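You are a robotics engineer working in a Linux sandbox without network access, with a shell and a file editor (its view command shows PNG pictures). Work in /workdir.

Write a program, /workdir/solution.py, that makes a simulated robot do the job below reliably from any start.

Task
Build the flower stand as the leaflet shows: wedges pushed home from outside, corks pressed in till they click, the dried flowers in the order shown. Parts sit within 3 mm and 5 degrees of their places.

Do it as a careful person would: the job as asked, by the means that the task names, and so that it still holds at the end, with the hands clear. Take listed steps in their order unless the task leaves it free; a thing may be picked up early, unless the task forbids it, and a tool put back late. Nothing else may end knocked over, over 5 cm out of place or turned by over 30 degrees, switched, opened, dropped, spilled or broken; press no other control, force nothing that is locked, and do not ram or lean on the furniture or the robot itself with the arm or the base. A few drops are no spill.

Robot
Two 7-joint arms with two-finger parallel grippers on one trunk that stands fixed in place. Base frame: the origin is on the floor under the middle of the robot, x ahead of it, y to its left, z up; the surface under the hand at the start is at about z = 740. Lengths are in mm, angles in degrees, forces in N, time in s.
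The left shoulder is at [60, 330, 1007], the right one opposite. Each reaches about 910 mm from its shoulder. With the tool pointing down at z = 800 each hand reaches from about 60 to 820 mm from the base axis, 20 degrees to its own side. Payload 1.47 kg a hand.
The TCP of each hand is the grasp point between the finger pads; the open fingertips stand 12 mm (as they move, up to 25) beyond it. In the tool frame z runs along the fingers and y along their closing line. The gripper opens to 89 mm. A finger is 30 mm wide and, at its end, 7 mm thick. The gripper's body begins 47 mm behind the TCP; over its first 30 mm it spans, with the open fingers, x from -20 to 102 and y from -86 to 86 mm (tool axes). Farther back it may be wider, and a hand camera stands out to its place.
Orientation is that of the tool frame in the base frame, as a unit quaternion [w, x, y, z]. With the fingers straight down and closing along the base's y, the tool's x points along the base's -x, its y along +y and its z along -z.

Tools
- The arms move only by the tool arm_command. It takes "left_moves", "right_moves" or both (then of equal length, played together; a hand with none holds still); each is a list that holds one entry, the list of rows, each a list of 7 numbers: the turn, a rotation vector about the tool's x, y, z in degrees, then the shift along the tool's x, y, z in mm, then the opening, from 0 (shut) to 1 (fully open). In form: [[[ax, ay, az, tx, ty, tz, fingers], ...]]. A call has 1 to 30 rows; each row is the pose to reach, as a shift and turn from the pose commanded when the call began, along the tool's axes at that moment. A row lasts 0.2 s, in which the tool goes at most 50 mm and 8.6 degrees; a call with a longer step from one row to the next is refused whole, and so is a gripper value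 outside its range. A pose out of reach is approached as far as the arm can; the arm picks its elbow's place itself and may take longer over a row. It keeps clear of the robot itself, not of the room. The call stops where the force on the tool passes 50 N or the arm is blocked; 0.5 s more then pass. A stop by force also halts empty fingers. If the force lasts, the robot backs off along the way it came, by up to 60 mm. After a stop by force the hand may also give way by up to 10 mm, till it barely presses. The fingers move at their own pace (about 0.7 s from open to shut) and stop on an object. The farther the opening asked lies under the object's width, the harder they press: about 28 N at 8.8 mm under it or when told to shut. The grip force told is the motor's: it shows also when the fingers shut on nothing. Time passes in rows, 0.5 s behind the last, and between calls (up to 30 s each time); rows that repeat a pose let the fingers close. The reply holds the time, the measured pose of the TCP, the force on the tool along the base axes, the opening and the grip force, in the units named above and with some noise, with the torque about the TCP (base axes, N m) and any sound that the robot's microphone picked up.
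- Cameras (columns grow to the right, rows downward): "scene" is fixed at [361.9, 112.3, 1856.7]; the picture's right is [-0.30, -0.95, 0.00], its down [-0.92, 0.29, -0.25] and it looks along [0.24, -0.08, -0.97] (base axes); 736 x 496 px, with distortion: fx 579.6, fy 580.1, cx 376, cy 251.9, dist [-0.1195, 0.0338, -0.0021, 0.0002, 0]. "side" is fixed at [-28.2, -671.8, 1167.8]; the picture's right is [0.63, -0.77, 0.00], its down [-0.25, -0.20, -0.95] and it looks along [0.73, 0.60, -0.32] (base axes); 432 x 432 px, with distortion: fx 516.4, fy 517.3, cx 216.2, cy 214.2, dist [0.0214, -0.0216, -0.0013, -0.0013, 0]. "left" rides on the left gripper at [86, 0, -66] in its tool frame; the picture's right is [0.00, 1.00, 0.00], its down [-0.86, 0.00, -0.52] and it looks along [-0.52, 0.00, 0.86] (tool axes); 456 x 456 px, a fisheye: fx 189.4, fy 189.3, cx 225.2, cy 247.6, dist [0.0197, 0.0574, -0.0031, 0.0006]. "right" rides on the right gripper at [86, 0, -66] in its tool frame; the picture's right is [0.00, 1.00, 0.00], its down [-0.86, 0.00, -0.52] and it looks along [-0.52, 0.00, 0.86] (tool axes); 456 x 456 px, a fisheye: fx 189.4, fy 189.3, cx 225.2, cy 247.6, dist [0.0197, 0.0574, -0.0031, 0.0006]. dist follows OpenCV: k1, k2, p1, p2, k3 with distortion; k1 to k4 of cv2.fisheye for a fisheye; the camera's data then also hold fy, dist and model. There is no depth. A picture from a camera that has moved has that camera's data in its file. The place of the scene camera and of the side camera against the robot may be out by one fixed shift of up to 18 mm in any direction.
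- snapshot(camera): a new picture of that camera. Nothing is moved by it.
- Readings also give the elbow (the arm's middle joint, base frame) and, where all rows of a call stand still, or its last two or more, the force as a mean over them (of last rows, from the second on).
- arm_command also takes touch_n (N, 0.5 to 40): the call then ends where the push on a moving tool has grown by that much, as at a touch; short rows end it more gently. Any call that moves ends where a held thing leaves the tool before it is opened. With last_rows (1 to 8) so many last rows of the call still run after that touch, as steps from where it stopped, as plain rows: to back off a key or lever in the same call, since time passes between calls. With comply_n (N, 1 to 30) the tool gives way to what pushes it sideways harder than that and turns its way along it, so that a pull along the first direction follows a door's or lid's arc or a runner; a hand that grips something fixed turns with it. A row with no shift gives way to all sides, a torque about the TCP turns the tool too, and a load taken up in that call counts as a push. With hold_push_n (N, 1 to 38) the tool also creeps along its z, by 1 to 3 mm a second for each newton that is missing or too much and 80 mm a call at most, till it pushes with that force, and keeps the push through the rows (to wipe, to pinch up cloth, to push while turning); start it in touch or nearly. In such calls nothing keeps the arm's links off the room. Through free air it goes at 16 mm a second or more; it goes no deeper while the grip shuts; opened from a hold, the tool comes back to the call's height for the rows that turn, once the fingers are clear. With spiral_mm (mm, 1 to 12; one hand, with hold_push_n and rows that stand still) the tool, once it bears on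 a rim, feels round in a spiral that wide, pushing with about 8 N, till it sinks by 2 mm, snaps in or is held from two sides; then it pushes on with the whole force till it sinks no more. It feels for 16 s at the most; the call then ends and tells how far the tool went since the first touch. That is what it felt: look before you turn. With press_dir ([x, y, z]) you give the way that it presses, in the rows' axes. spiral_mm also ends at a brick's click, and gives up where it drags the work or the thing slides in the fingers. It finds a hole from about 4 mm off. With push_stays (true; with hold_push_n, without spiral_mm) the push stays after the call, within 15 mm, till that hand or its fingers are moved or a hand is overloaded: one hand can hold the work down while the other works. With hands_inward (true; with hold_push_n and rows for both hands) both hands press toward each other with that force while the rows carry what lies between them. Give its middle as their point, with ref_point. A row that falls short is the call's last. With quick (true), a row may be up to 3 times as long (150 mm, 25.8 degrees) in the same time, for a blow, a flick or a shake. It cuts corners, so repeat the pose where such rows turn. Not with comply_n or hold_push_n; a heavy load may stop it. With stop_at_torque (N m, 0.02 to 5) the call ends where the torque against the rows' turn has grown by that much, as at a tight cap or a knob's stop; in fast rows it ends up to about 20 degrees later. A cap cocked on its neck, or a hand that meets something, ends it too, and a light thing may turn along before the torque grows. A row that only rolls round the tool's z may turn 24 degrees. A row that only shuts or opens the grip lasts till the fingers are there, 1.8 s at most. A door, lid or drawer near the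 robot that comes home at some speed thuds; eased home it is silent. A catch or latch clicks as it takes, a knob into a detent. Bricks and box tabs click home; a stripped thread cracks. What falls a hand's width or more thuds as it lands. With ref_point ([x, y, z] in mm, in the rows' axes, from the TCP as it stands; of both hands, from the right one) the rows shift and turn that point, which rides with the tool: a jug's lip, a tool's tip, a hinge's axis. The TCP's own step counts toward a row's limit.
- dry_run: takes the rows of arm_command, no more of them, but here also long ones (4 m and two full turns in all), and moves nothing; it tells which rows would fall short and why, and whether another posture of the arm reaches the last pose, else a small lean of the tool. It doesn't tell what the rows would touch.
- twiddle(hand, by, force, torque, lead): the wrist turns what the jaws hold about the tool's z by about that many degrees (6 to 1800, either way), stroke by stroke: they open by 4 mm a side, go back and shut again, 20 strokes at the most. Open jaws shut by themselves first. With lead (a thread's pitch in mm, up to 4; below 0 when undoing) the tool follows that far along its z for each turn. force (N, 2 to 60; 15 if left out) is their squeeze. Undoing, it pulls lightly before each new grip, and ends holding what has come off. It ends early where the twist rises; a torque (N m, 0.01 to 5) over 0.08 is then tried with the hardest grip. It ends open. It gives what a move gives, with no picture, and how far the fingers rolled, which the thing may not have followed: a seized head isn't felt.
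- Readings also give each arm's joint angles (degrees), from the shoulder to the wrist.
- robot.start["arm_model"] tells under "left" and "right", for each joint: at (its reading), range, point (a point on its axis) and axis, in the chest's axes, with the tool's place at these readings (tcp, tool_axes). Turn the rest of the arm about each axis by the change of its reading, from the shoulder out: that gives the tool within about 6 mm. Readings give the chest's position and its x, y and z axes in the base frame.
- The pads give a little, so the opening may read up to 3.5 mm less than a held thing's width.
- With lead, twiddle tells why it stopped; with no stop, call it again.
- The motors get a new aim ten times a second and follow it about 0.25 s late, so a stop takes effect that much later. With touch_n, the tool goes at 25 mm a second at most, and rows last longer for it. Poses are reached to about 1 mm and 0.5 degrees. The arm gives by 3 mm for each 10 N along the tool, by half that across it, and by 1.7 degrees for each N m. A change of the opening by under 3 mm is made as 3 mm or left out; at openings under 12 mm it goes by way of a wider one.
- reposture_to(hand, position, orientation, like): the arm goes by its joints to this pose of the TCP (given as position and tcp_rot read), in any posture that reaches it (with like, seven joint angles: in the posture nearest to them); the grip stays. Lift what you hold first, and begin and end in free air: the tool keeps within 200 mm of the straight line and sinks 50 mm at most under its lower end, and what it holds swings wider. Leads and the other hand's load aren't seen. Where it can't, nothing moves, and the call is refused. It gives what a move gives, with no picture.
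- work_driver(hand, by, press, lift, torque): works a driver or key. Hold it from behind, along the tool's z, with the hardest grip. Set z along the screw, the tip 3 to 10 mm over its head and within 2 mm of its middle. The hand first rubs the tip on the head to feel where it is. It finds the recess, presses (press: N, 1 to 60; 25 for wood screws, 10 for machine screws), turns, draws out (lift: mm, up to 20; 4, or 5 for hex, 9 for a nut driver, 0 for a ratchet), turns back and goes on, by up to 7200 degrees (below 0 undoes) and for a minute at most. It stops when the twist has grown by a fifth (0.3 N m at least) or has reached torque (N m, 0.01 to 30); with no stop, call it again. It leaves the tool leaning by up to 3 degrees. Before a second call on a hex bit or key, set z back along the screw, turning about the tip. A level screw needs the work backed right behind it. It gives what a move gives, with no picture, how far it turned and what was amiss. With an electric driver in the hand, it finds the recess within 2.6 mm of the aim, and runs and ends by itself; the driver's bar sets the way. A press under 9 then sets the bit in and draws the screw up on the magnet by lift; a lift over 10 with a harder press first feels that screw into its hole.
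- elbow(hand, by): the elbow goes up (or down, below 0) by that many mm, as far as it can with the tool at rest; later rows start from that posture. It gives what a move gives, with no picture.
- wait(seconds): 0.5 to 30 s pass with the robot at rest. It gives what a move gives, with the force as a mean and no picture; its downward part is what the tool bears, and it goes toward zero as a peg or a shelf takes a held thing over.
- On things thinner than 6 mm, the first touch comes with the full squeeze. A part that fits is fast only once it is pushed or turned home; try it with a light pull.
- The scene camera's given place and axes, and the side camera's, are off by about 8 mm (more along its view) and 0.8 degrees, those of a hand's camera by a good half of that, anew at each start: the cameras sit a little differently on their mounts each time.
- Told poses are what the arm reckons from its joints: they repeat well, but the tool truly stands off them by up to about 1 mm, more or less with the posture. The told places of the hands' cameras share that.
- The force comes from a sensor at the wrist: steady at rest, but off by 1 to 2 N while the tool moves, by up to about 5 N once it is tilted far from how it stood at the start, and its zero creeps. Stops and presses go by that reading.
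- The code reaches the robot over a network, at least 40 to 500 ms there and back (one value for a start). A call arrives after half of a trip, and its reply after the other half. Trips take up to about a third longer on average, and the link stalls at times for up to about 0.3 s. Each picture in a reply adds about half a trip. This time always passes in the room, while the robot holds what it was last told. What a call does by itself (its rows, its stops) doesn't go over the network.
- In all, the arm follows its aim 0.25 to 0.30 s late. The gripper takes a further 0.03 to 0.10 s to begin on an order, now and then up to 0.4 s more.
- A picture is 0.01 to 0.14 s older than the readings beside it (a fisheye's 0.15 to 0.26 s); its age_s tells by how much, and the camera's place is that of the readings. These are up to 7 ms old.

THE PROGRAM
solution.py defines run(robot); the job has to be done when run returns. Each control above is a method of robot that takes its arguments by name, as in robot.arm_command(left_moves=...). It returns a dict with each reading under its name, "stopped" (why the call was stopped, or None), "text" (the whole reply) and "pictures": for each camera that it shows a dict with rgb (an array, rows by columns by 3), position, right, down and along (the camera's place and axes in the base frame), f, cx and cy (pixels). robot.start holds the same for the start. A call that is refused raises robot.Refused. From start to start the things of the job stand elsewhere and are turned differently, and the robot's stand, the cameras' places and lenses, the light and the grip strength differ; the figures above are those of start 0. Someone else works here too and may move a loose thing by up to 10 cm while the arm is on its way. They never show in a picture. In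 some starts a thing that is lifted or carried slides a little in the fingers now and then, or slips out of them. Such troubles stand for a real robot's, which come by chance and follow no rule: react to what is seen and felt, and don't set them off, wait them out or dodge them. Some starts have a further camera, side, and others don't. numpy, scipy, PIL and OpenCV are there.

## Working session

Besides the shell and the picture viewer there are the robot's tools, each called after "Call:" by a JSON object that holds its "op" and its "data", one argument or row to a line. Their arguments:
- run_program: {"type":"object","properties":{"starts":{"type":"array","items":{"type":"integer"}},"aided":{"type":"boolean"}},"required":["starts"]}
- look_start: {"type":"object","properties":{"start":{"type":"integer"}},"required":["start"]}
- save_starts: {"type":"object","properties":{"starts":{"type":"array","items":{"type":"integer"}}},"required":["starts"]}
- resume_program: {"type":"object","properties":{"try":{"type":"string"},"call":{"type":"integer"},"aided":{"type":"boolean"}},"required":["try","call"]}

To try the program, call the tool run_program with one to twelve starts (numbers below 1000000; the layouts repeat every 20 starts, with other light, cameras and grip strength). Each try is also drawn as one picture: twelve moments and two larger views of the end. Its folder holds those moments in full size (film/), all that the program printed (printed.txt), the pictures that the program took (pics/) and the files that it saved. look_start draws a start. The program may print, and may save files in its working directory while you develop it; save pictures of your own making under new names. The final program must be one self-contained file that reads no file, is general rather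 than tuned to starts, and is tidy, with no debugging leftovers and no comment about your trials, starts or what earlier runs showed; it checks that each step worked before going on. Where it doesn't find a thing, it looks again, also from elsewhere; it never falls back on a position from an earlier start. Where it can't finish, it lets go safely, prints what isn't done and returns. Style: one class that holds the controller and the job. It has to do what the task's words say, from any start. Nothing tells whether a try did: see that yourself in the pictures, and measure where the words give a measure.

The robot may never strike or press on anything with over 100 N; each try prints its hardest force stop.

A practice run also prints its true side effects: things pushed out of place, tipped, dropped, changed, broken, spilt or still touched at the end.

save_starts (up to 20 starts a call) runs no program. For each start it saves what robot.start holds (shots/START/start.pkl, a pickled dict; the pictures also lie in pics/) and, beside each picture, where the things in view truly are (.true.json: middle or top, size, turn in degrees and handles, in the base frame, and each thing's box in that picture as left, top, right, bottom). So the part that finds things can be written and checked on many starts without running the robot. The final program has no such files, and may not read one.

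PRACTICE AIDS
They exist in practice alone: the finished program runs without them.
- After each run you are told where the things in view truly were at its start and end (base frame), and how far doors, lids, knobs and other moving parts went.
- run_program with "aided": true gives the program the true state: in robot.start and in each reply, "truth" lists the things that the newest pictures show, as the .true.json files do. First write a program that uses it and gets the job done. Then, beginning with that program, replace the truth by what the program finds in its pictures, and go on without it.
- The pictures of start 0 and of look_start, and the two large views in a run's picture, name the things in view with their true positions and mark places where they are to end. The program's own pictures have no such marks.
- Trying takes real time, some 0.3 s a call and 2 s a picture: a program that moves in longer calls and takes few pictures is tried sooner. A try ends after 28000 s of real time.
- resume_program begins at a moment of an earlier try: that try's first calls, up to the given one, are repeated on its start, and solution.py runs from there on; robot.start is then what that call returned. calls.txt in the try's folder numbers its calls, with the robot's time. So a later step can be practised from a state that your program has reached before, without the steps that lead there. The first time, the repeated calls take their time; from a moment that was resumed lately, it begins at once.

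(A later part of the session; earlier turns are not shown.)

View /workdir/tmp/a.png

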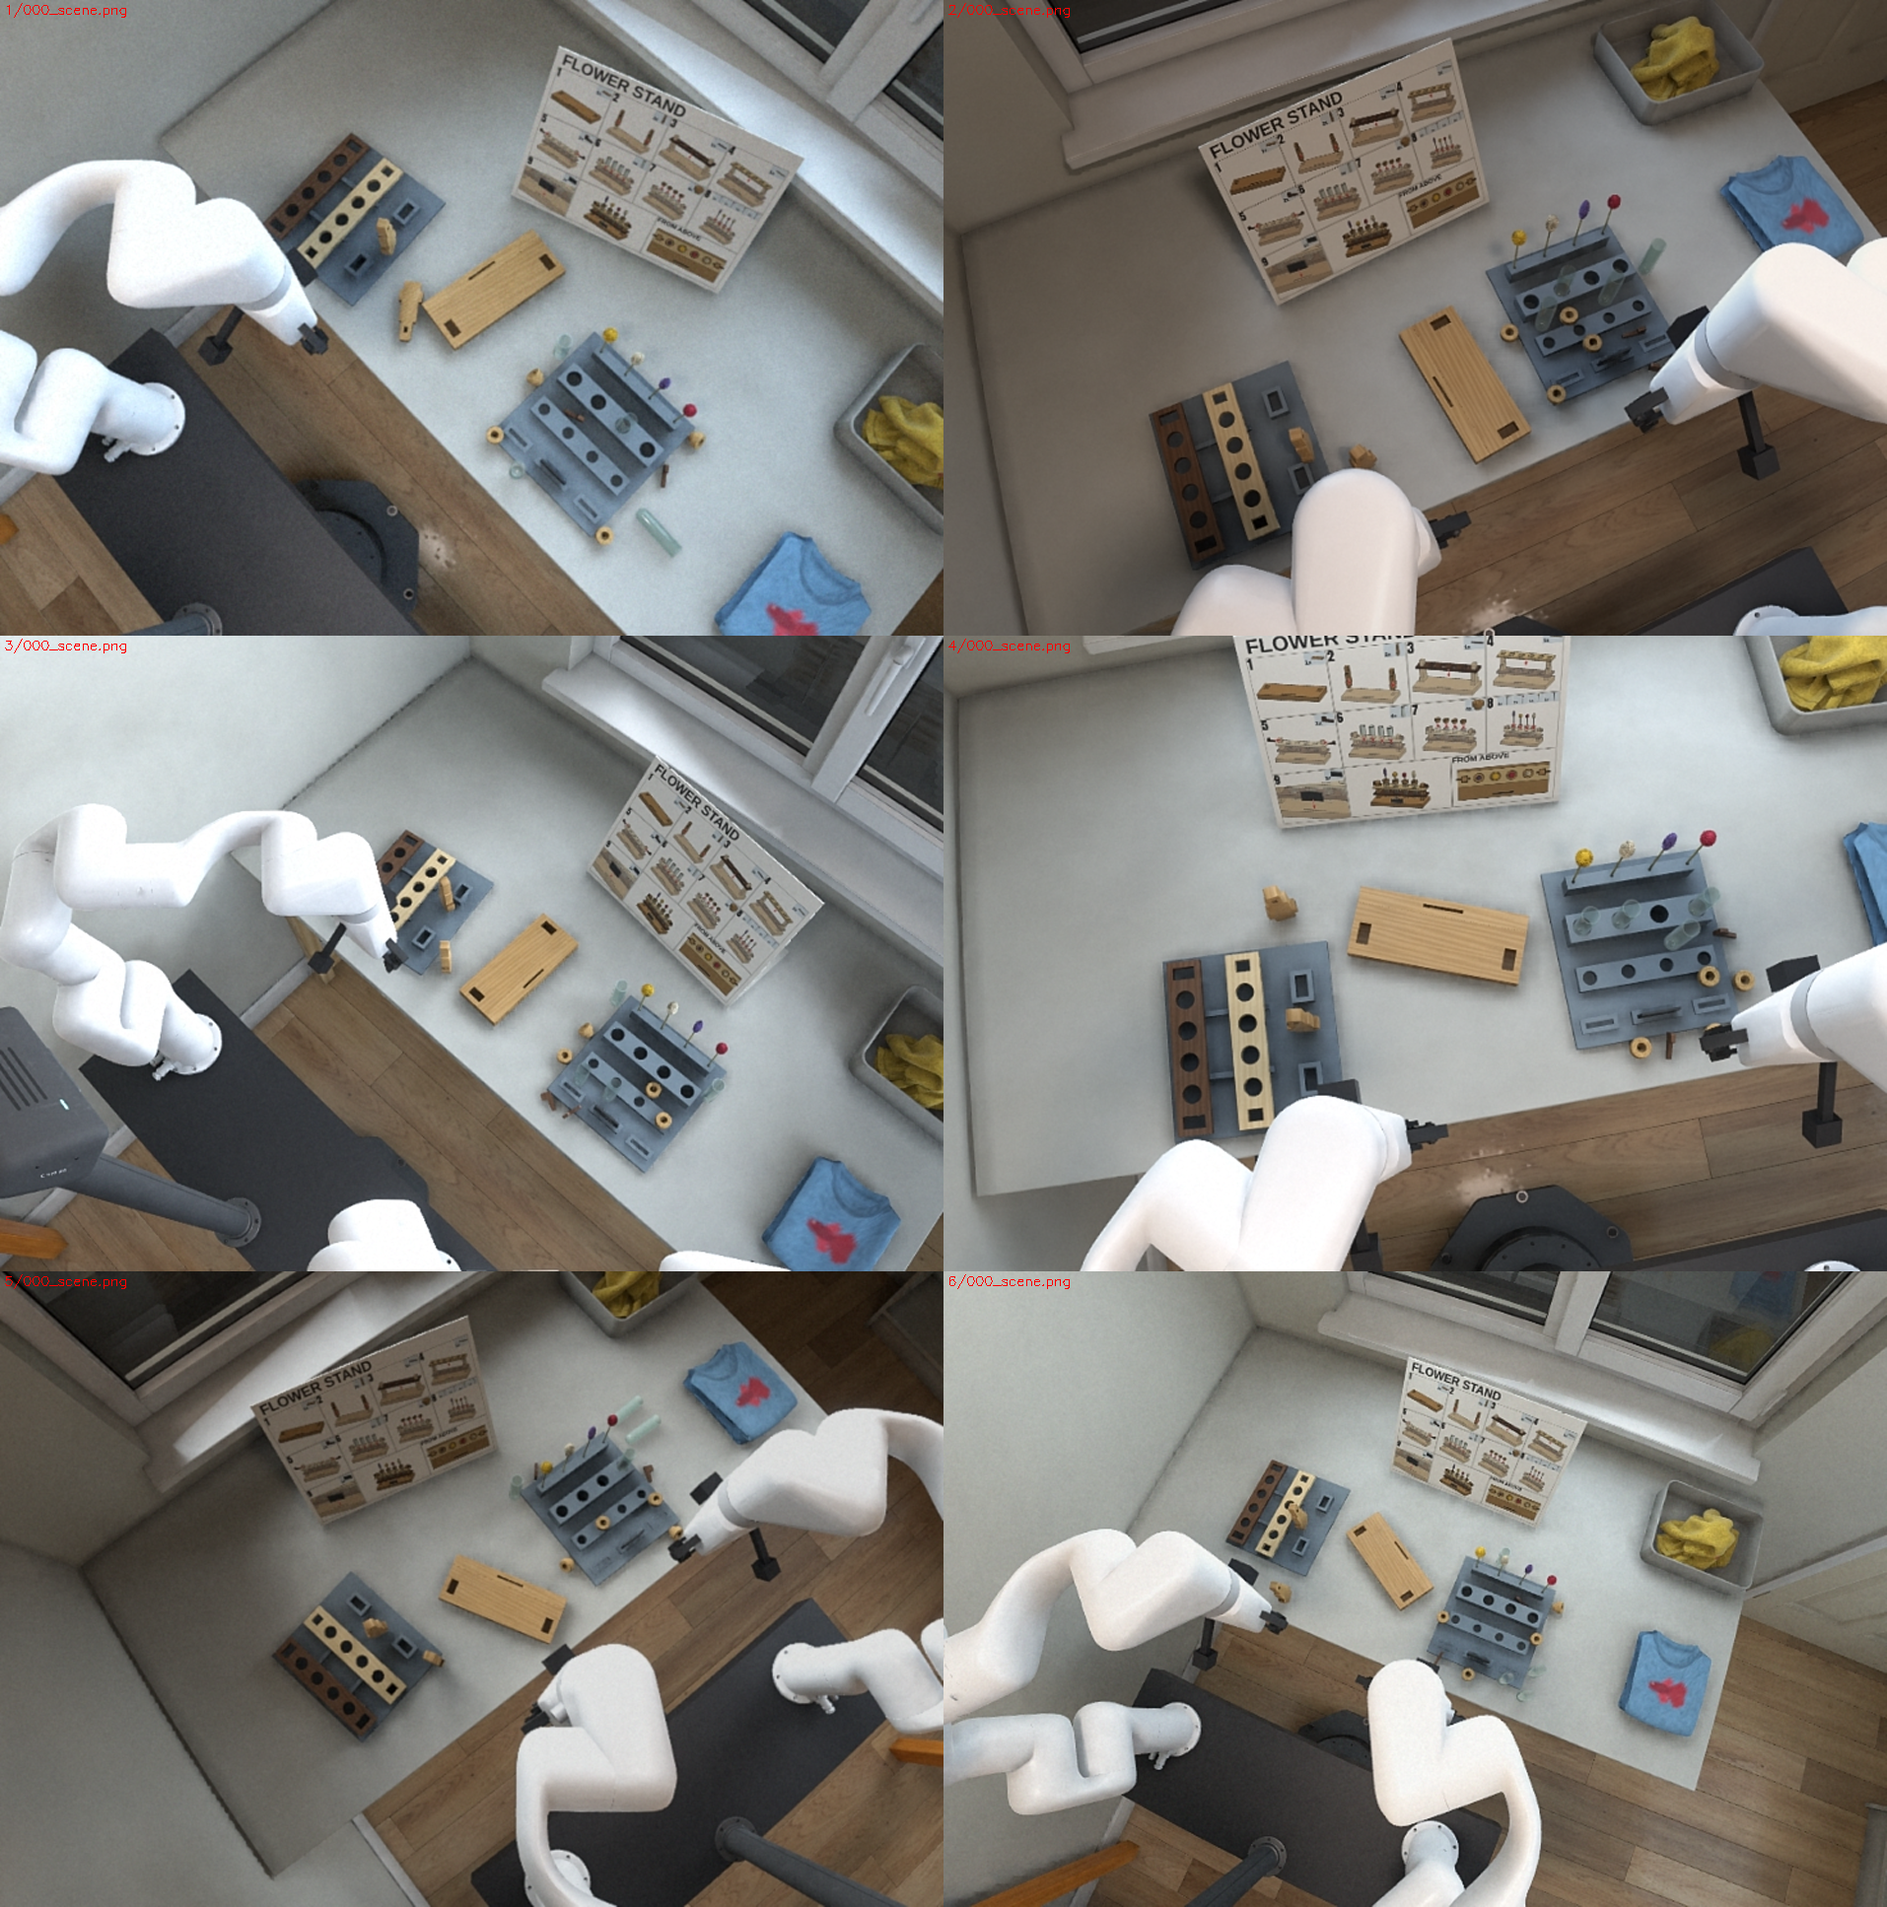

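View /workdir/tmp/b.png

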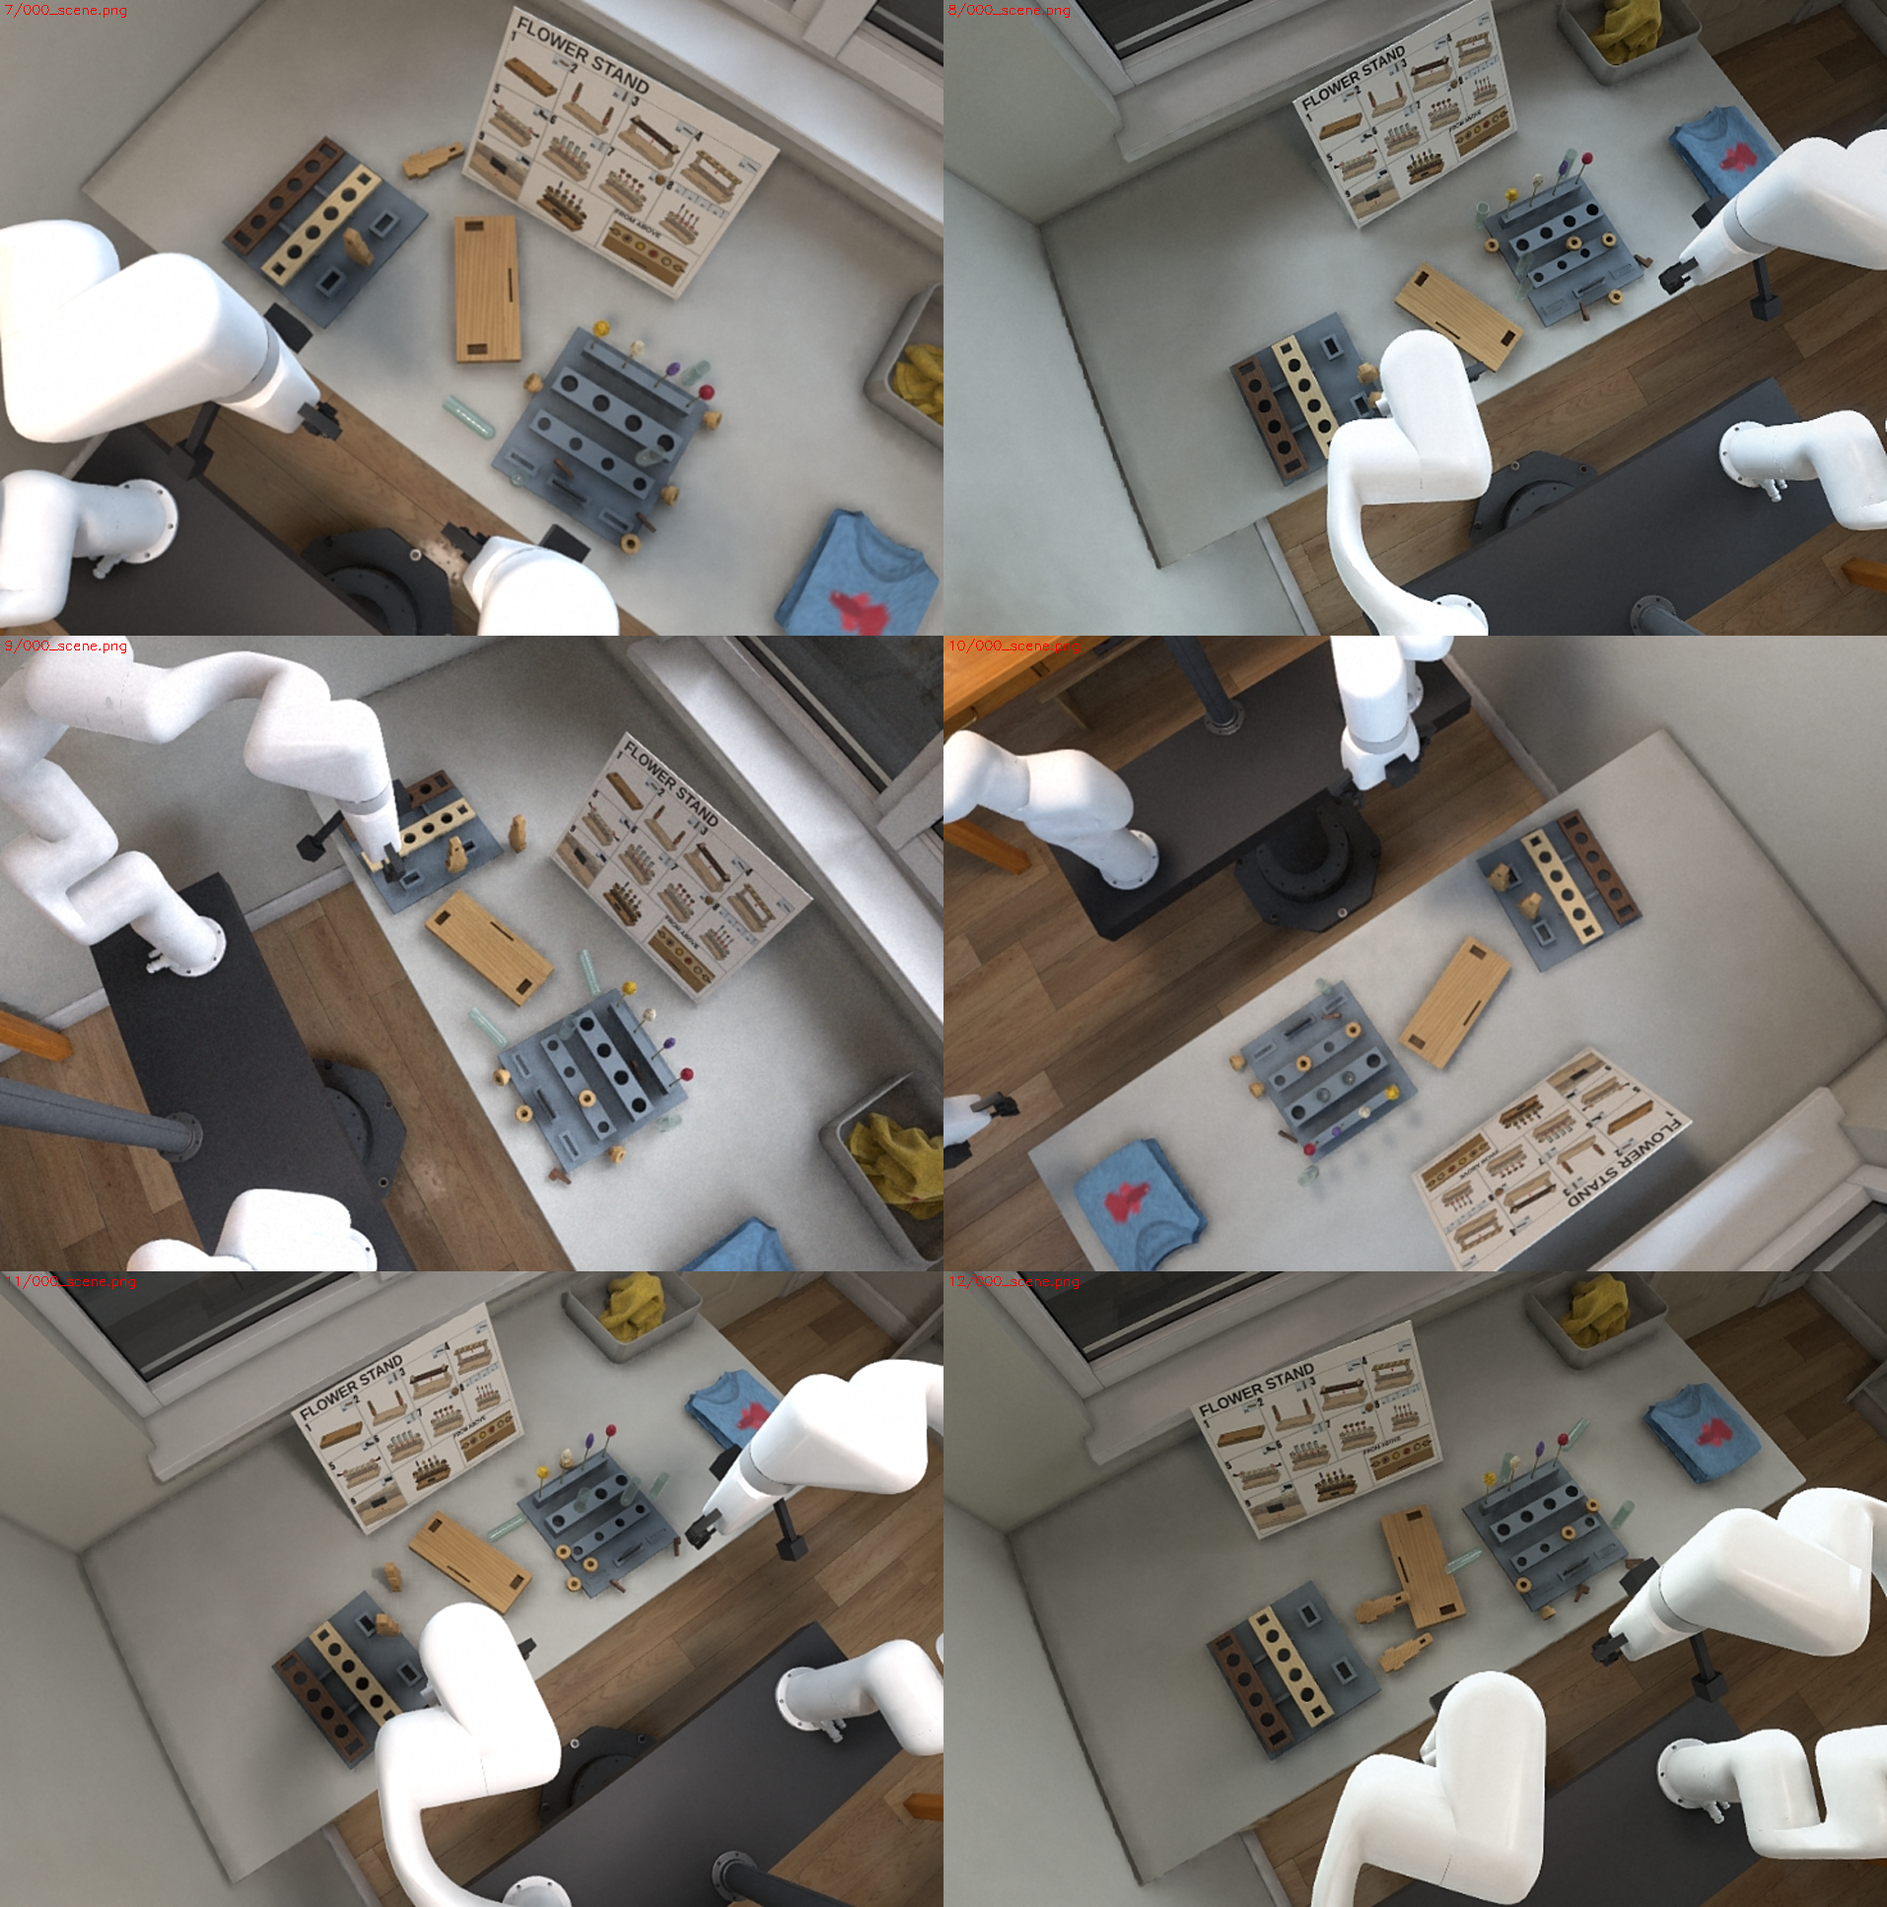

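View /workdir/tmp/c.png

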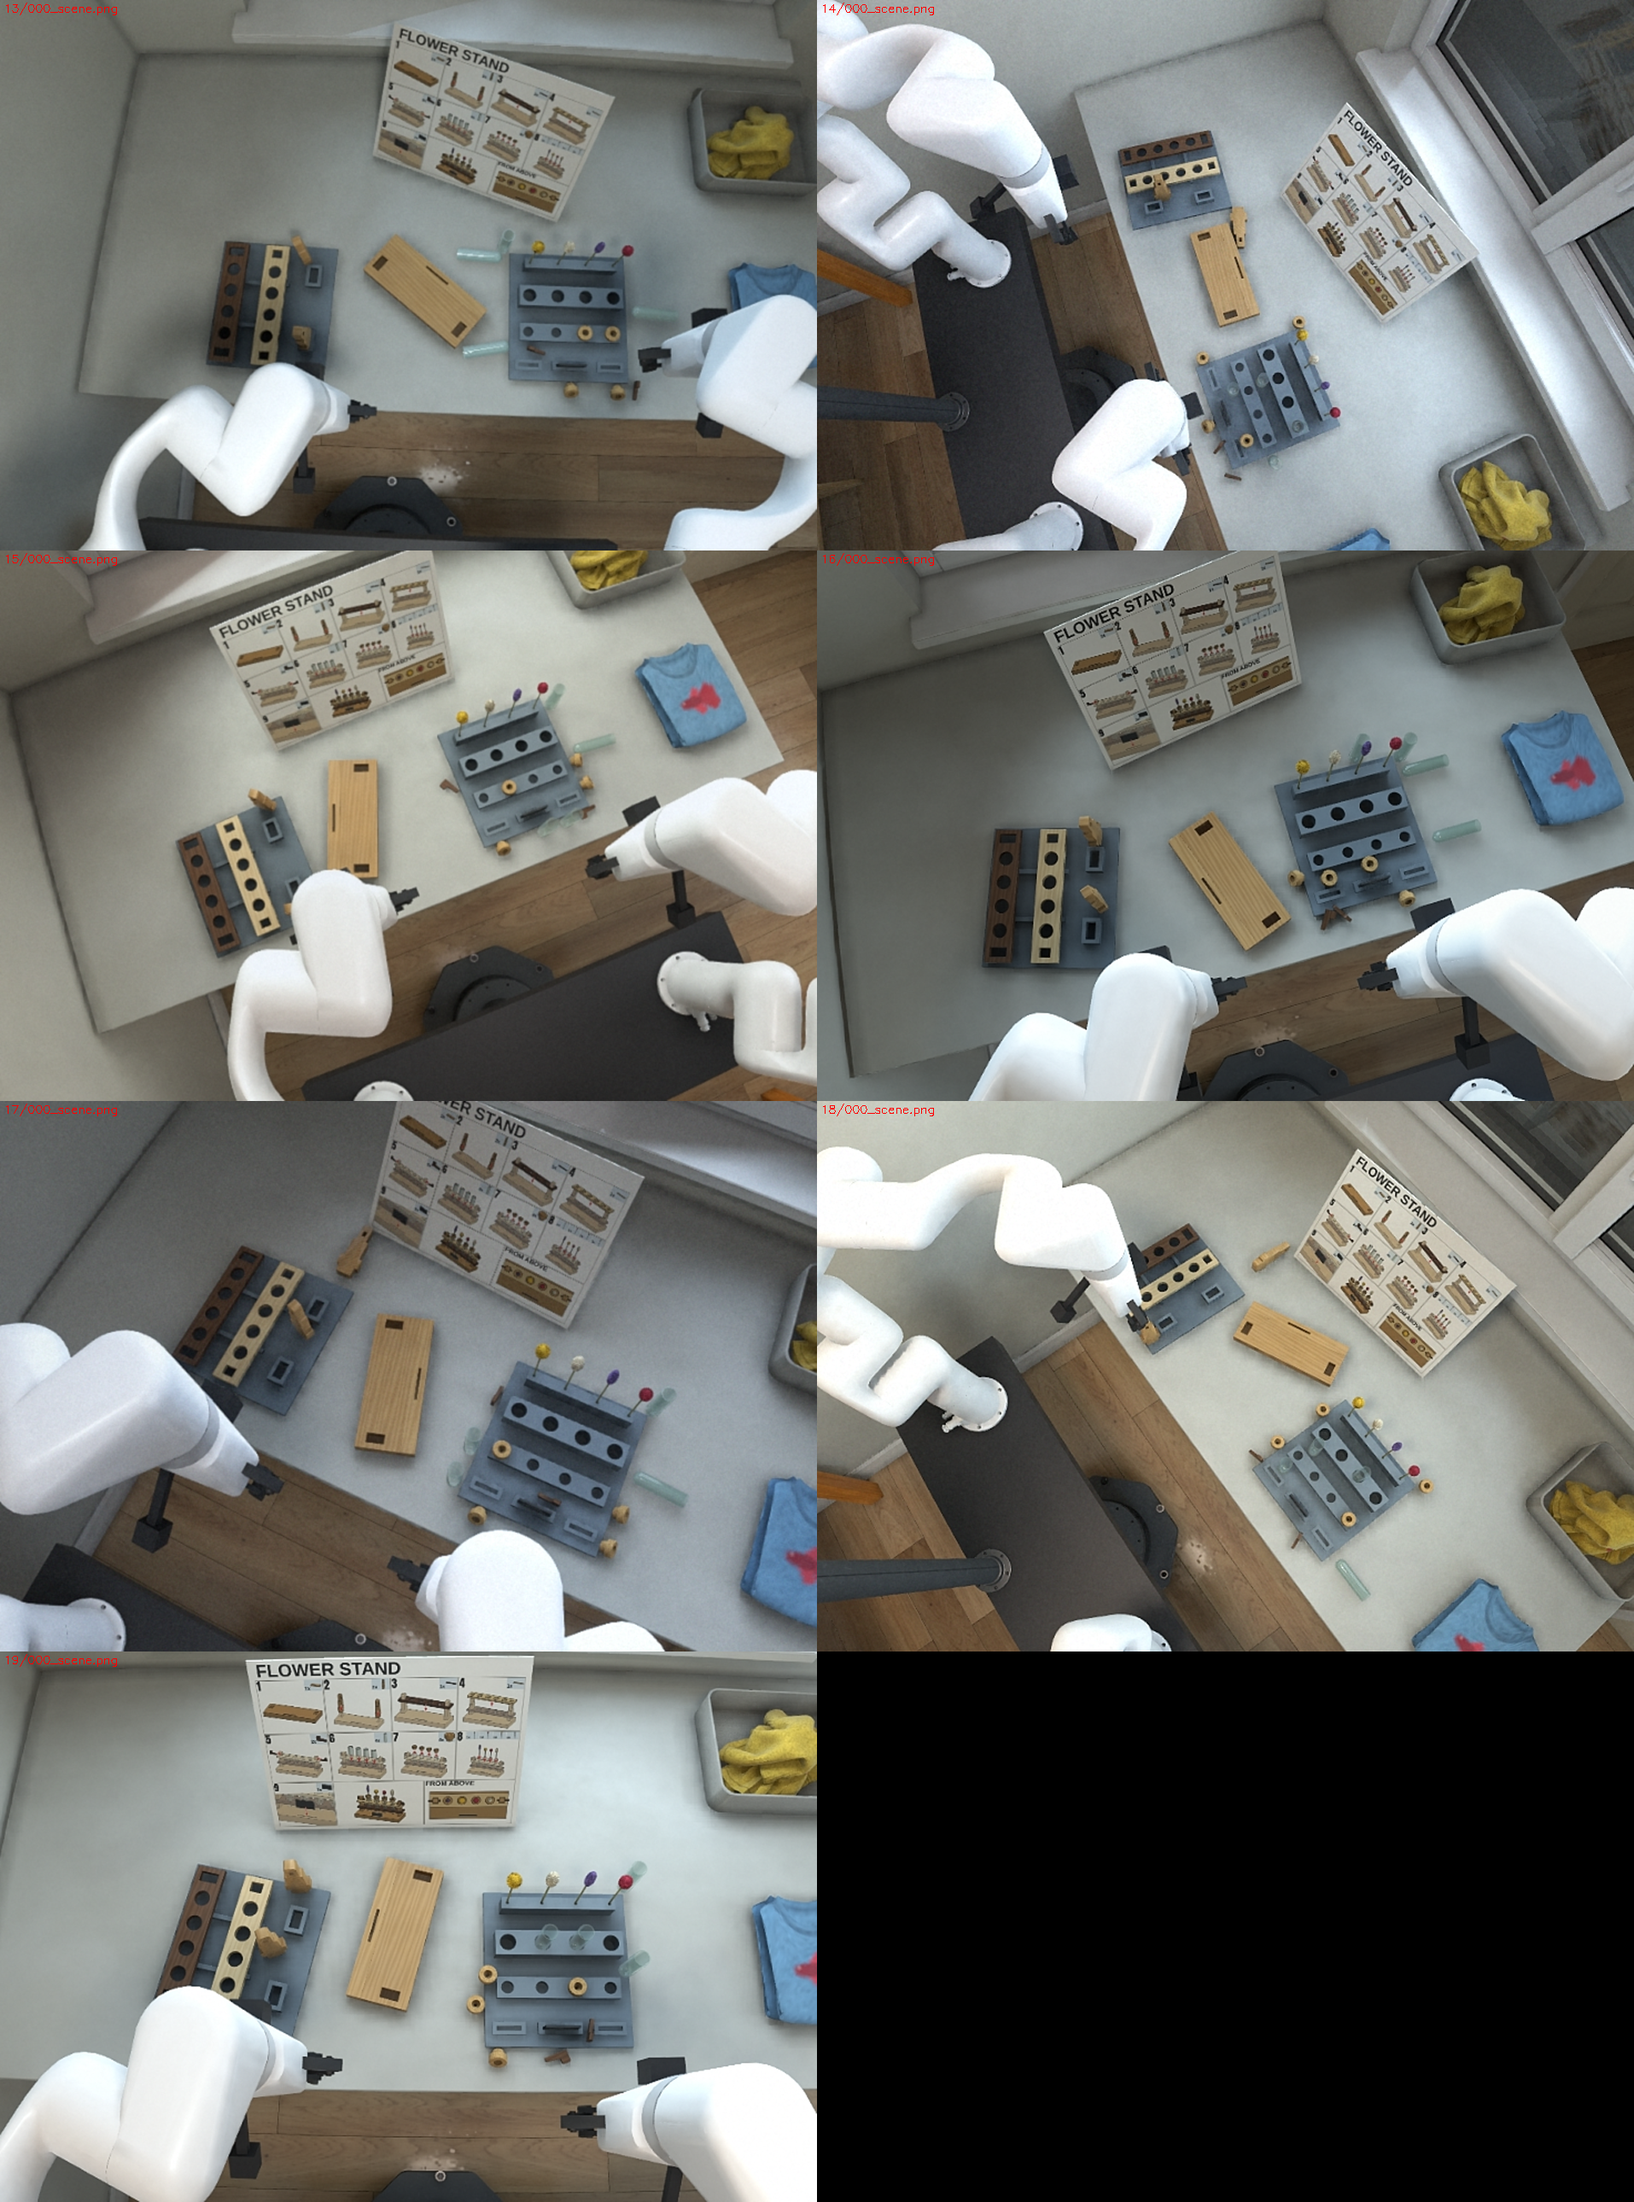

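```bash
cd /workdir; cat > truth.py <<'E'
import json,glob,pickle
def things(s):
    out=[]
    for f in sorted(glob.glob(f'shots/{s}/pics/*.true.json')):
        for t in json.load(open(f))['things']:
            if not any(o['name']==t['name'] and o['centre']==t['centre'] for o in out): out.append(t)
    return sorted(out,key=lambda t:t['name'])
if __name__=='__main__':
    import collections
    by=collections.defaultdict(list)
    for s in range(20):
        for t in things(s): by[t['name']].append((s,t))
    for n in by:
        print('==',n,by[n][0][1]['size'], len(by[n]))
        if 'stem' in n and 'lav' not in n: continue
        if n=='dark rail': continue
        last=None; line=''
        for s,t in by[n]:
            if s!=last: line+=('\n' if n in('wedge','glass tube','stepped post') or s%3==0 else ' | ')+f'{s}:'; last=s
            c=t['centre']; line+=f" ({c[0]:.0f},{c[1]:.0f},{c[2]:.0f} y{t['yaw']:.0f} t{t['tilt']})"
        print(line)
    for s in range(20):
        d=pickle.load(open(f'shots/{s}/start.pkl','rb'))
        print(s,list(d['pictures']),d['left_position'],d['right_position'],d['chest position'], round(d['pictures']['left']['f']),round(d['pictures']['right']['f']),d['pictures']['left']['rgb'].shape[:2],d['pictures']['left']['model'])
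E
python3 truth.py
```

```text
== billy button stem [24.0, 23.0, 143.0] 20
== bunny tail stem [20.0, 19.0, 156.0] 20
== dark rail [244.0, 48.0, 10.0] 20
== glass tube [25.0, 25.0, 92.0] 80

0: (779,-112,752 y127 t90) (458,-356,786 y140 t0) (529,-336,794 y39 t0) (530,-444,753 y178 t90)
1: (657,-85,786 y-173 t0) (555,-409,752 y177 t90) (635,-248,794 y-90 t0) (458,-177,786 y74 t0)
2: (649,-241,794 y57 t0) (685,-292,794 y-90 t0) (648,-359,794 y124 t0) (675,-455,786 y91 t0)
3: (698,-237,786 y-180 t0) (521,-288,794 y121 t0) (535,-348,794 y146 t0) (660,-489,794 y26 t0)
4: (635,-86,794 y-90 t0) (635,-142,794 y-90 t0) (596,-215,794 y-173 t0) (635,-254,794 y-90 t0)
5: (679,-409,753 y180 t90) (736,-408,753 y-176 t90) (729,-87,786 y-4 t0) (635,-304,794 y-90 t0)
6: (455,-397,786 y-129 t0) (743,-237,786 y-166 t0) (473,-341,794 y-151 t0) (518,-403,786 y-76 t0)
7: (598,-230,794 y-81 t0) (493,17,753 y-1 t90) (745,-220,786 y142 t0) (461,-95,794 y166 t0)
8: (592,-110,794 y69 t0) (722,-88,786 y31 t0) (549,-86,786 y-96 t0) (744,-306,786 y-163 t0)
9: (482,-101,753 y13 t90) (699,-104,753 y-15 t90) (596,-178,794 y92 t0) (659,-405,786 y-18 t0)
10: (522,-134,794 y-8 t0) (685,-192,794 y-90 t0) (685,-248,794 y-90 t0) (791,-349,786 y4 t0)
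11: (691,-51,753 y178 t90) (635,-192,794 y-90 t0) (598,-292,794 y93 t0) (577,-352,786 y-80 t0)
12: (742,-362,786 y166 t0) (752,-552,753 y-160 t90) (625,-189,763 y122 t71) (536,-504,786 y41 t0)
13: (612,-547,752 y-4 t90) (739,-236,786 y-176 t0) (720,-187,752 y177 t90) (528,-204,753 y-169 t90)
14: (599,-185,794 y132 t0) (532,-181,794 y-96 t0) (560,-354,786 y-40 t0) (635,-304,794 y-90 t0)
15: (457,-227,786 y-161 t0) (589,-353,753 y-4 t90) (457,-175,786 y146 t0) (704,-303,786 y-84 t0)
16: (723,-402,786 y-152 t0) (550,-454,753 y-179 t90) (690,-442,753 y-179 t90) (743,-317,786 y-169 t0)
17: (601,-88,786 y131 t0) (540,-85,786 y-165 t0) (791,-344,786 y-93 t0) (667,-397,752 y-4 t90)
18: (598,-198,794 y-127 t0) (522,-190,794 y-64 t0) (635,-298,794 y-90 t0) (497,-453,753 y0 t90)
19: (595,-282,794 y140 t0) (635,-142,794 y-90 t0) (635,-198,794 y-90 t0) (744,-293,786 y172 t0)
== globe amaranth stem [21.0, 20.0, 144.0] 20
== lavender stem [15.0, 14.0, 164.0] 20

0: (702,-296,830 y-90 t1) | 1: (701,-247,830 y-90 t1) | 2: (752,-346,830 y-90 t1)
3: (701,-397,830 y-90 t1) | 4: (702,-196,830 y-90 t1) | 5: (701,-246,830 y-90 t1)
6: (701,-297,830 y-90 t1) | 7: (696,-181,830 y-86 t1) | 8: (702,-246,830 y-90 t1)
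9: (701,-297,830 y-90 t1) | 10: (751,-247,830 y-90 t1) | 11: (702,-246,830 y-90 t1)
12: (702,-396,830 y-90 t1) | 13: (702,-396,830 y-90 t1) | 14: (702,-246,830 y-90 t1)
15: (701,-197,830 y-90 t1) | 16: (702,-297,830 y-90 t2) | 17: (751,-247,830 y-90 t1)
18: (701,-297,830 y-90 t1) | 19: (701,-197,830 y-90 t1)
== pale rail [244.0, 48.0, 10.0] 20

0: (641,337,761 y-19 t0) | 1: (569,367,761 y7 t0) | 2: (628,285,761 y0 t0)
3: (592,228,761 y7 t0) | 4: (558,396,761 y-2 t0) | 5: (658,379,761 y11 t0)
6: (656,320,761 y-1 t0) | 7: (604,406,761 y-3 t0) | 8: (563,373,761 y1 t0)
9: (559,319,761 y3 t0) | 10: (612,359,761 y-6 t0) | 11: (601,371,761 y7 t0)
12: (614,202,761 y3 t0) | 13: (598,229,761 y-2 t0) | 14: (581,386,761 y-7 t0)
15: (592,417,761 y2 t0) | 16: (630,302,761 y-15 t0) | 17: (650,340,761 y0 t0)
18: (576,310,761 y-1 t0) | 19: (625,351,761 y-12 t0)
== slate sign [56.0, 4.0, 30.0] 20

0: (500,-270,763 y-90 t0) | 1: (500,-220,763 y-90 t0) | 2: (550,-320,763 y-90 t0)
3: (500,-370,763 y-90 t0) | 4: (500,-170,763 y-90 t0) | 5: (500,-220,763 y-90 t0)
6: (500,-270,763 y-90 t0) | 7: (493,-167,763 y-86 t0) | 8: (500,-220,763 y-90 t0)
9: (500,-270,763 y-90 t0) | 10: (550,-220,763 y-90 t0) | 11: (500,-220,763 y-90 t0)
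12: (500,-370,763 y-90 t0) | 13: (500,-370,763 y-90 t0) | 14: (500,-220,763 y-90 t0)
15: (500,-170,763 y-90 t0) | 16: (500,-270,763 y-90 t0) | 17: (550,-220,763 y-90 t0)
18: (500,-270,763 y-90 t0) | 19: (500,-170,763 y-90 t0)
== stand plinth [244.0, 100.0, 22.0] 20

0: (575,46,751 y174 t0) | 1: (657,78,751 y172 t0) | 2: (610,-82,751 y-173 t0)
3: (622,-47,751 y-3 t0) | 4: (662,113,751 y70 t0) | 5: (567,72,751 y30 t0)
6: (643,23,751 y58 t0) | 7: (678,122,751 y38 t0) | 8: (569,44,751 y-154 t0)
9: (561,39,751 y108 t0) | 10: (681,54,751 y111 t0) | 11: (673,59,751 y-161 t0)
12: (661,-113,751 y167 t0) | 13: (642,-78,751 y52 t0) | 14: (612,89,751 y87 t0)
15: (625,178,751 y160 t0) | 16: (574,-19,751 y-160 t0) | 17: (651,73,751 y17 t0)
18: (712,25,751 y115 t0) | 19: (656,94,751 y166 t0)
== stepped post [16.0, 42.0, 108.0] 40

0: (601,281,802 y-136 t0) (739,157,794 y-156 t0)
1: (520,154,748 y-27 t90) (578,268,802 y123 t0)
2: (547,112,794 y-162 t0) (601,184,802 y82 t1)
3: (628,161,802 y160 t0) (528,67,794 y131 t0)
4: (566,317,802 y175 t0) (735,327,794 y8 t0)
5: (551,257,802 y118 t0) (667,313,802 y-10 t0)
6: (461,222,794 y103 t0) (649,267,802 y-81 t0)
7: (596,316,802 y9 t0) (813,334,748 y14 t90)
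8: (488,258,802 y151 t1) (542,253,802 y-179 t0)
9: (723,205,794 y5 t0) (590,218,802 y-93 t0)
10: (536,256,802 y-70 t1) (614,273,802 y-73 t0)
11: (718,206,794 y-122 t0) (638,270,802 y147 t1)
12: (626,-4,760 y79 t78) (528,0,748 y166 t90)
13: (531,151,803 y-92 t0) (703,168,802 y117 t1)
14: (539,336,802 y81 t0) (691,190,748 y135 t90)
15: (488,341,802 y167 t0) (714,334,802 y143 t0)
16: (594,216,802 y108 t0) (715,197,802 y74 t0)
17: (857,254,748 y-1 t90) (670,261,802 y159 t0)
18: (462,223,802 y81 t0) (811,228,758 y-86 t99)
19: (622,292,802 y21 t0) (733,258,802 y-176 t0)
== wedge [38.0, 6.0, 20.0] 40

0: (500,-188,758 y90 t0) (457,-296,750 y78 t0)
1: (594,-178,758 y-75 t0) (630,-357,750 y36 t0)
2: (505,-387,750 y53 t0) (576,-374,758 y-99 t0)
3: (453,-269,745 y59 t109) (466,-316,757 y162 t25)
4: (452,-179,754 y-11 t13) (595,-298,756 y77 t19)
5: (747,-160,750 y138 t0) (591,-359,743 y-21 t90)
6: (462,-184,756 y169 t19) (667,-318,758 y77 t0)
7: (516,-141,758 y83 t0) (522,-286,758 y81 t0)
8: (461,-182,755 y167 t18) (501,-358,743 y-159 t90)
9: (673,-300,758 y89 t0) (455,-391,743 y109 t90)
10: (568,-157,758 y63 t0) (711,-352,750 y-155 t0)
11: (458,-159,755 y23 t16) (455,-317,754 y-32 t15)
12: (449,-356,743 y-55 t90) (446,-489,743 y61 t90)
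13: (528,-303,758 y74 t0) (456,-504,750 y-8 t0)
14: (459,-284,755 y29 t17) (466,-354,750 y143 t0)
15: (614,-30,743 y26 t90) (460,-283,743 y90 t90)
16: (461,-198,755 y-144 t20) (456,-173,747 y-31 t98)
17: (706,-92,750 y175 t0) (574,-237,758 y-94 t0)
18: (494,-132,754 y-79 t13) (454,-325,754 y21 t14)
19: (451,-166,743 y-69 t90) (497,-219,758 y167 t0)
0 ['scene', 'right', 'left', 'side'] [364.9, 142.0, 1133.0] [403.6, -226.4, 1106.1] [-0.1, 0.1, 1007.0] 189 189 (456, 456) fisheye
1 ['scene', 'right', 'left', 'side'] [361.3, 151.4, 1090.0] [453.9, -663.8, 1083.9] [0.1, 0.1, 1007.1] 189 189 (456, 456) fisheye
2 ['scene', 'right', 'left', 'side'] [372.5, 122.9, 1105.3] [401.7, -229.9, 1094.6] [0.1, -0.0, 1007.2] 189 189 (456, 456) fisheye
3 ['scene', 'right', 'left', 'side'] [384.8, 73.1, 1063.9] [302.2, -649.1, 1113.8] [0.1, 0.2, 1007.1] 189 189 (456, 456) fisheye
4 ['scene', 'right', 'left', 'side'] [395.6, 240.0, 1061.6] [430.6, -169.3, 1070.4] [0.0, -0.1, 1006.9] 189 189 (456, 456) fisheye
5 ['scene', 'right', 'left', 'side'] [370.0, 129.0, 1095.7] [424.3, -186.1, 1061.5] [0.1, -0.0, 1007.1] 189 189 (456, 456) fisheye
6 ['scene', 'right', 'left', 'side'] [373.4, 118.8, 1107.1] [344.1, -186.9, 1127.6] [0.0, -0.2, 1007.1] 189 189 (456, 456) fisheye
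7 ['scene', 'right', 'left', 'side'] [365.8, 137.9, 1143.4] [360.6, -152.9, 1139.0] [-0.1, 0.1, 1007.0] 189 189 (456, 456) fisheye
8 ['scene', 'right', 'left', 'side'] [418.7, 197.6, 1063.3] [403.3, -227.4, 1094.4] [0.1, 0.1, 1006.9] 189 189 (456, 456) fisheye
9 ['scene', 'right', 'left', 'side'] [437.1, 153.3, 1057.0] [341.4, -615.0, 1100.7] [-0.0, 0.0, 1007.0] 189 189 (456, 456) fisheye
10 ['scene', 'right', 'left', 'side'] [371.1, 124.5, 1092.5] [440.6, -677.5, 1013.7] [-0.1, -0.2, 1007.0] 189 189 (456, 456) fisheye
11 ['scene', 'right', 'left', 'side'] [408.8, 217.5, 1097.8] [410.1, -214.4, 1081.7] [-0.2, -0.1, 1006.8] 189 189 (456, 456) fisheye
12 ['scene', 'right', 'left', 'side'] [318.1, 32.4, 1144.0] [324.8, -219.2, 1132.7] [-0.2, -0.1, 1007.1] 189 189 (456, 456) fisheye
13 ['scene', 'right', 'left', 'side'] [386.0, 67.3, 1056.0] [471.6, -449.6, 1076.0] [-0.1, 0.1, 1006.9] 189 189 (456, 456) fisheye
14 ['scene', 'right', 'left', 'side'] [356.7, 161.1, 1140.4] [415.1, -204.8, 1051.4] [0.1, -0.0, 1006.9] 189 189 (456, 456) fisheye
15 ['scene', 'right', 'left', 'side'] [412.4, 209.5, 1084.9] [353.6, -168.0, 1103.3] [-0.1, -0.1, 1007.0] 189 189 (456, 456) fisheye
16 ['scene', 'right', 'left', 'side'] [379.7, 96.3, 1092.4] [345.1, -184.8, 1133.8] [0.2, 0.0, 1007.1] 189 189 (456, 456) fisheye
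17 ['scene', 'right', 'left', 'side'] [370.6, 126.7, 1116.4] [351.8, -171.3, 1130.5] [0.1, -0.2, 1007.1] 189 189 (456, 456) fisheye
18 ['scene', 'right', 'left', 'side'] [429.6, 173.0, 1074.5] [339.4, -616.8, 1108.8] [-0.0, -0.1, 1006.9] 189 189 (456, 456) fisheye
19 ['scene', 'right', 'left', 'side'] [409.3, 217.8, 1075.5] [356.5, -162.7, 1101.7] [-0.1, -0.2, 1007.0] 189 189 (456, 456) fisheye
```

```bash
cd /workdir; cat > explore1.py <<'E'
import numpy as np, pickle
from scipy.spatial.transform import Rotation as Rot

def quat2R(q): return Rot.from_quat([q[1],q[2],q[3],q[0]]).as_matrix()
def tool(yaw=0,pitch=0):
    # pitch>0: fingers swing away from camera side
    R0=np.diag([-1.,1,-1])
    return Rot.from_euler('z',yaw,degrees=True).as_matrix()@Rot.from_euler('y',-pitch,degrees=True).as_matrix()@R0
class X:
    def __init__(s,r):
        s.r=r; s.last=r.start; s.g={'left':1,'right':1}; s.shots=[]
    def pose(s,h): return np.array(s.last[h+'_position'],float),quat2R(s.last[h+'_tcp_rot'])
    def go(s,h,p,R,g=None,step=45,**kw):
        p0,R0=s.pose(h)
        if g is not None: s.g[h]=g
        d=R0.T@(np.array(p)-p0); rv=Rot.from_matrix(R0.T@R).as_rotvec(degrees=True)
        n=int(max(1,np.ceil(np.linalg.norm(d)/step),np.ceil(np.linalg.norm(rv)/8)))
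        rows=[list(rv*k/n)+list(d*k/n)+[s.g[h]] for k in range(1,n+1)]
        rows=[[float(v) for v in r] for r in rows]
        s.last=s.r.arm_command(**{h+'_moves':[rows]},**kw)
        p1,R1=s.pose(h)
        print(h,'go',np.round(p),'err',np.round(p1-p,1),np.round(Rot.from_matrix(R1@R.T).as_rotvec(degrees=True),2),s.last['stopped'],s.last['time'],list(s.last['pictures']),s.last[h+'_joint angles'])
        return s.last
    def snap(s,c):
        o=s.r.snapshot(camera=c); s.shots.append(o); return o
    def look(s,h,target,dist,yaw,pitch):
        R=tool(yaw,pitch)
        cam=np.array(target)-dist*(R@np.array([-0.5175,0,0.8557]))
        s.go(h,cam-R@np.array([86,0,-66.]),R)
        return s.snap(h)
E
cat explore1.py > solution.py; cat >> solution.py <<'E'
def run(robot):
    x=X(robot)
    import time
    t=time.time()
    o=x.go('left',[450,100,1050],tool()); print(o['text']); print(o.keys(), time.time()-t)
    o=x.snap('left'); print(o['text'],o.keys(), time.time()-t)
    x.go('right',[400,-450,1050],tool())
    x.look('left',[900,30,870],260,0,15)
    x.look('left',[900,100,880],170,0,20)
    x.look('left',[900,-40,880],170,0,20)
    x.look('left',[870,100,800],160,0,10)
    x.look('left',[870,-40,800],160,0,10)
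    x.go('left',[500,100,1050],tool())
    x.look('left',[575,46,762],200,0,-20)
    x.look('left',[640,340,762],220,0,-20)
    x.go('left',[450,300,1050],tool())
    x.look('right',[600,-270,762],280,0,-20)
    x.look('right',[480,-250,762],160,0,0)
    x.snap('scene')
    pickle.dump(x.shots,open('shots.pkl','wb'))
    print(time.time()-t)
E
python3 - <<'E'
import pickle,numpy as np,cv2
d=pickle.load(open('/workdir/shots/0/start.pkl','rb'))
c=d['pictures']['scene']
def ray(c,u,v):
    K=np.array([[c['f'],0,c['cx']],[0,c['fy'],c['cy']],[0,0,1]])
    p=cv2.undistortPoints(np.array([[[u,v]]],float),K,c['dist'])[0,0]
    return p[0]*c['right']+p[1]*c['down']+c['along']
for u,v in [(238,162),(433,135)]:
    r=ray(c,u,v); print(c['position']+r*(740-c['position'][2])/r[2])
c2=d['pictures']['side']
for (u,v),(u2,v2) in [((198,25),(213,100)),]:
    r=ray(c,u,v); r2=ray(c2,u2,v2)
    t=np.linalg.lstsq(np.c_[r,-r2],c2['position']-c['position'],rcond=None)[0]; print(c['position']+r*t[0],c2['position']+r2*t[1])
E
```

```text
[913.49379919 243.06275394 740.        ]
[ 849.3434728  -166.20777959  740.        ]
[1051.54582659  219.52070734 1012.93504949] [1049.68257743  221.54769686 1011.66971279]
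```

```bash
cd /workdir; python3 - <<'E'
s=open('solution.py').read()
s=s.replace("""    x.look('left',[900,30,870],260,0,15)
    x.look('left',[900,100,880],170,0,20)
    x.look('left',[900,-40,880],170,0,20)
    x.look('left',[870,100,800],160,0,10)
    x.look('left',[870,-40,800],160,0,10)
""","""    x.look('left',[945,28,876],260,-9,25)
    x.look('left',[965,130,900],160,-9,25)
    x.look('left',[935,-70,900],160,-9,25)
    x.look('left',[935,135,830],160,-9,25)
    x.look('left',[900,-65,820],160,-9,25)
""")
open('solution.py','w').write(s)
E
```

```text
(no output)
```

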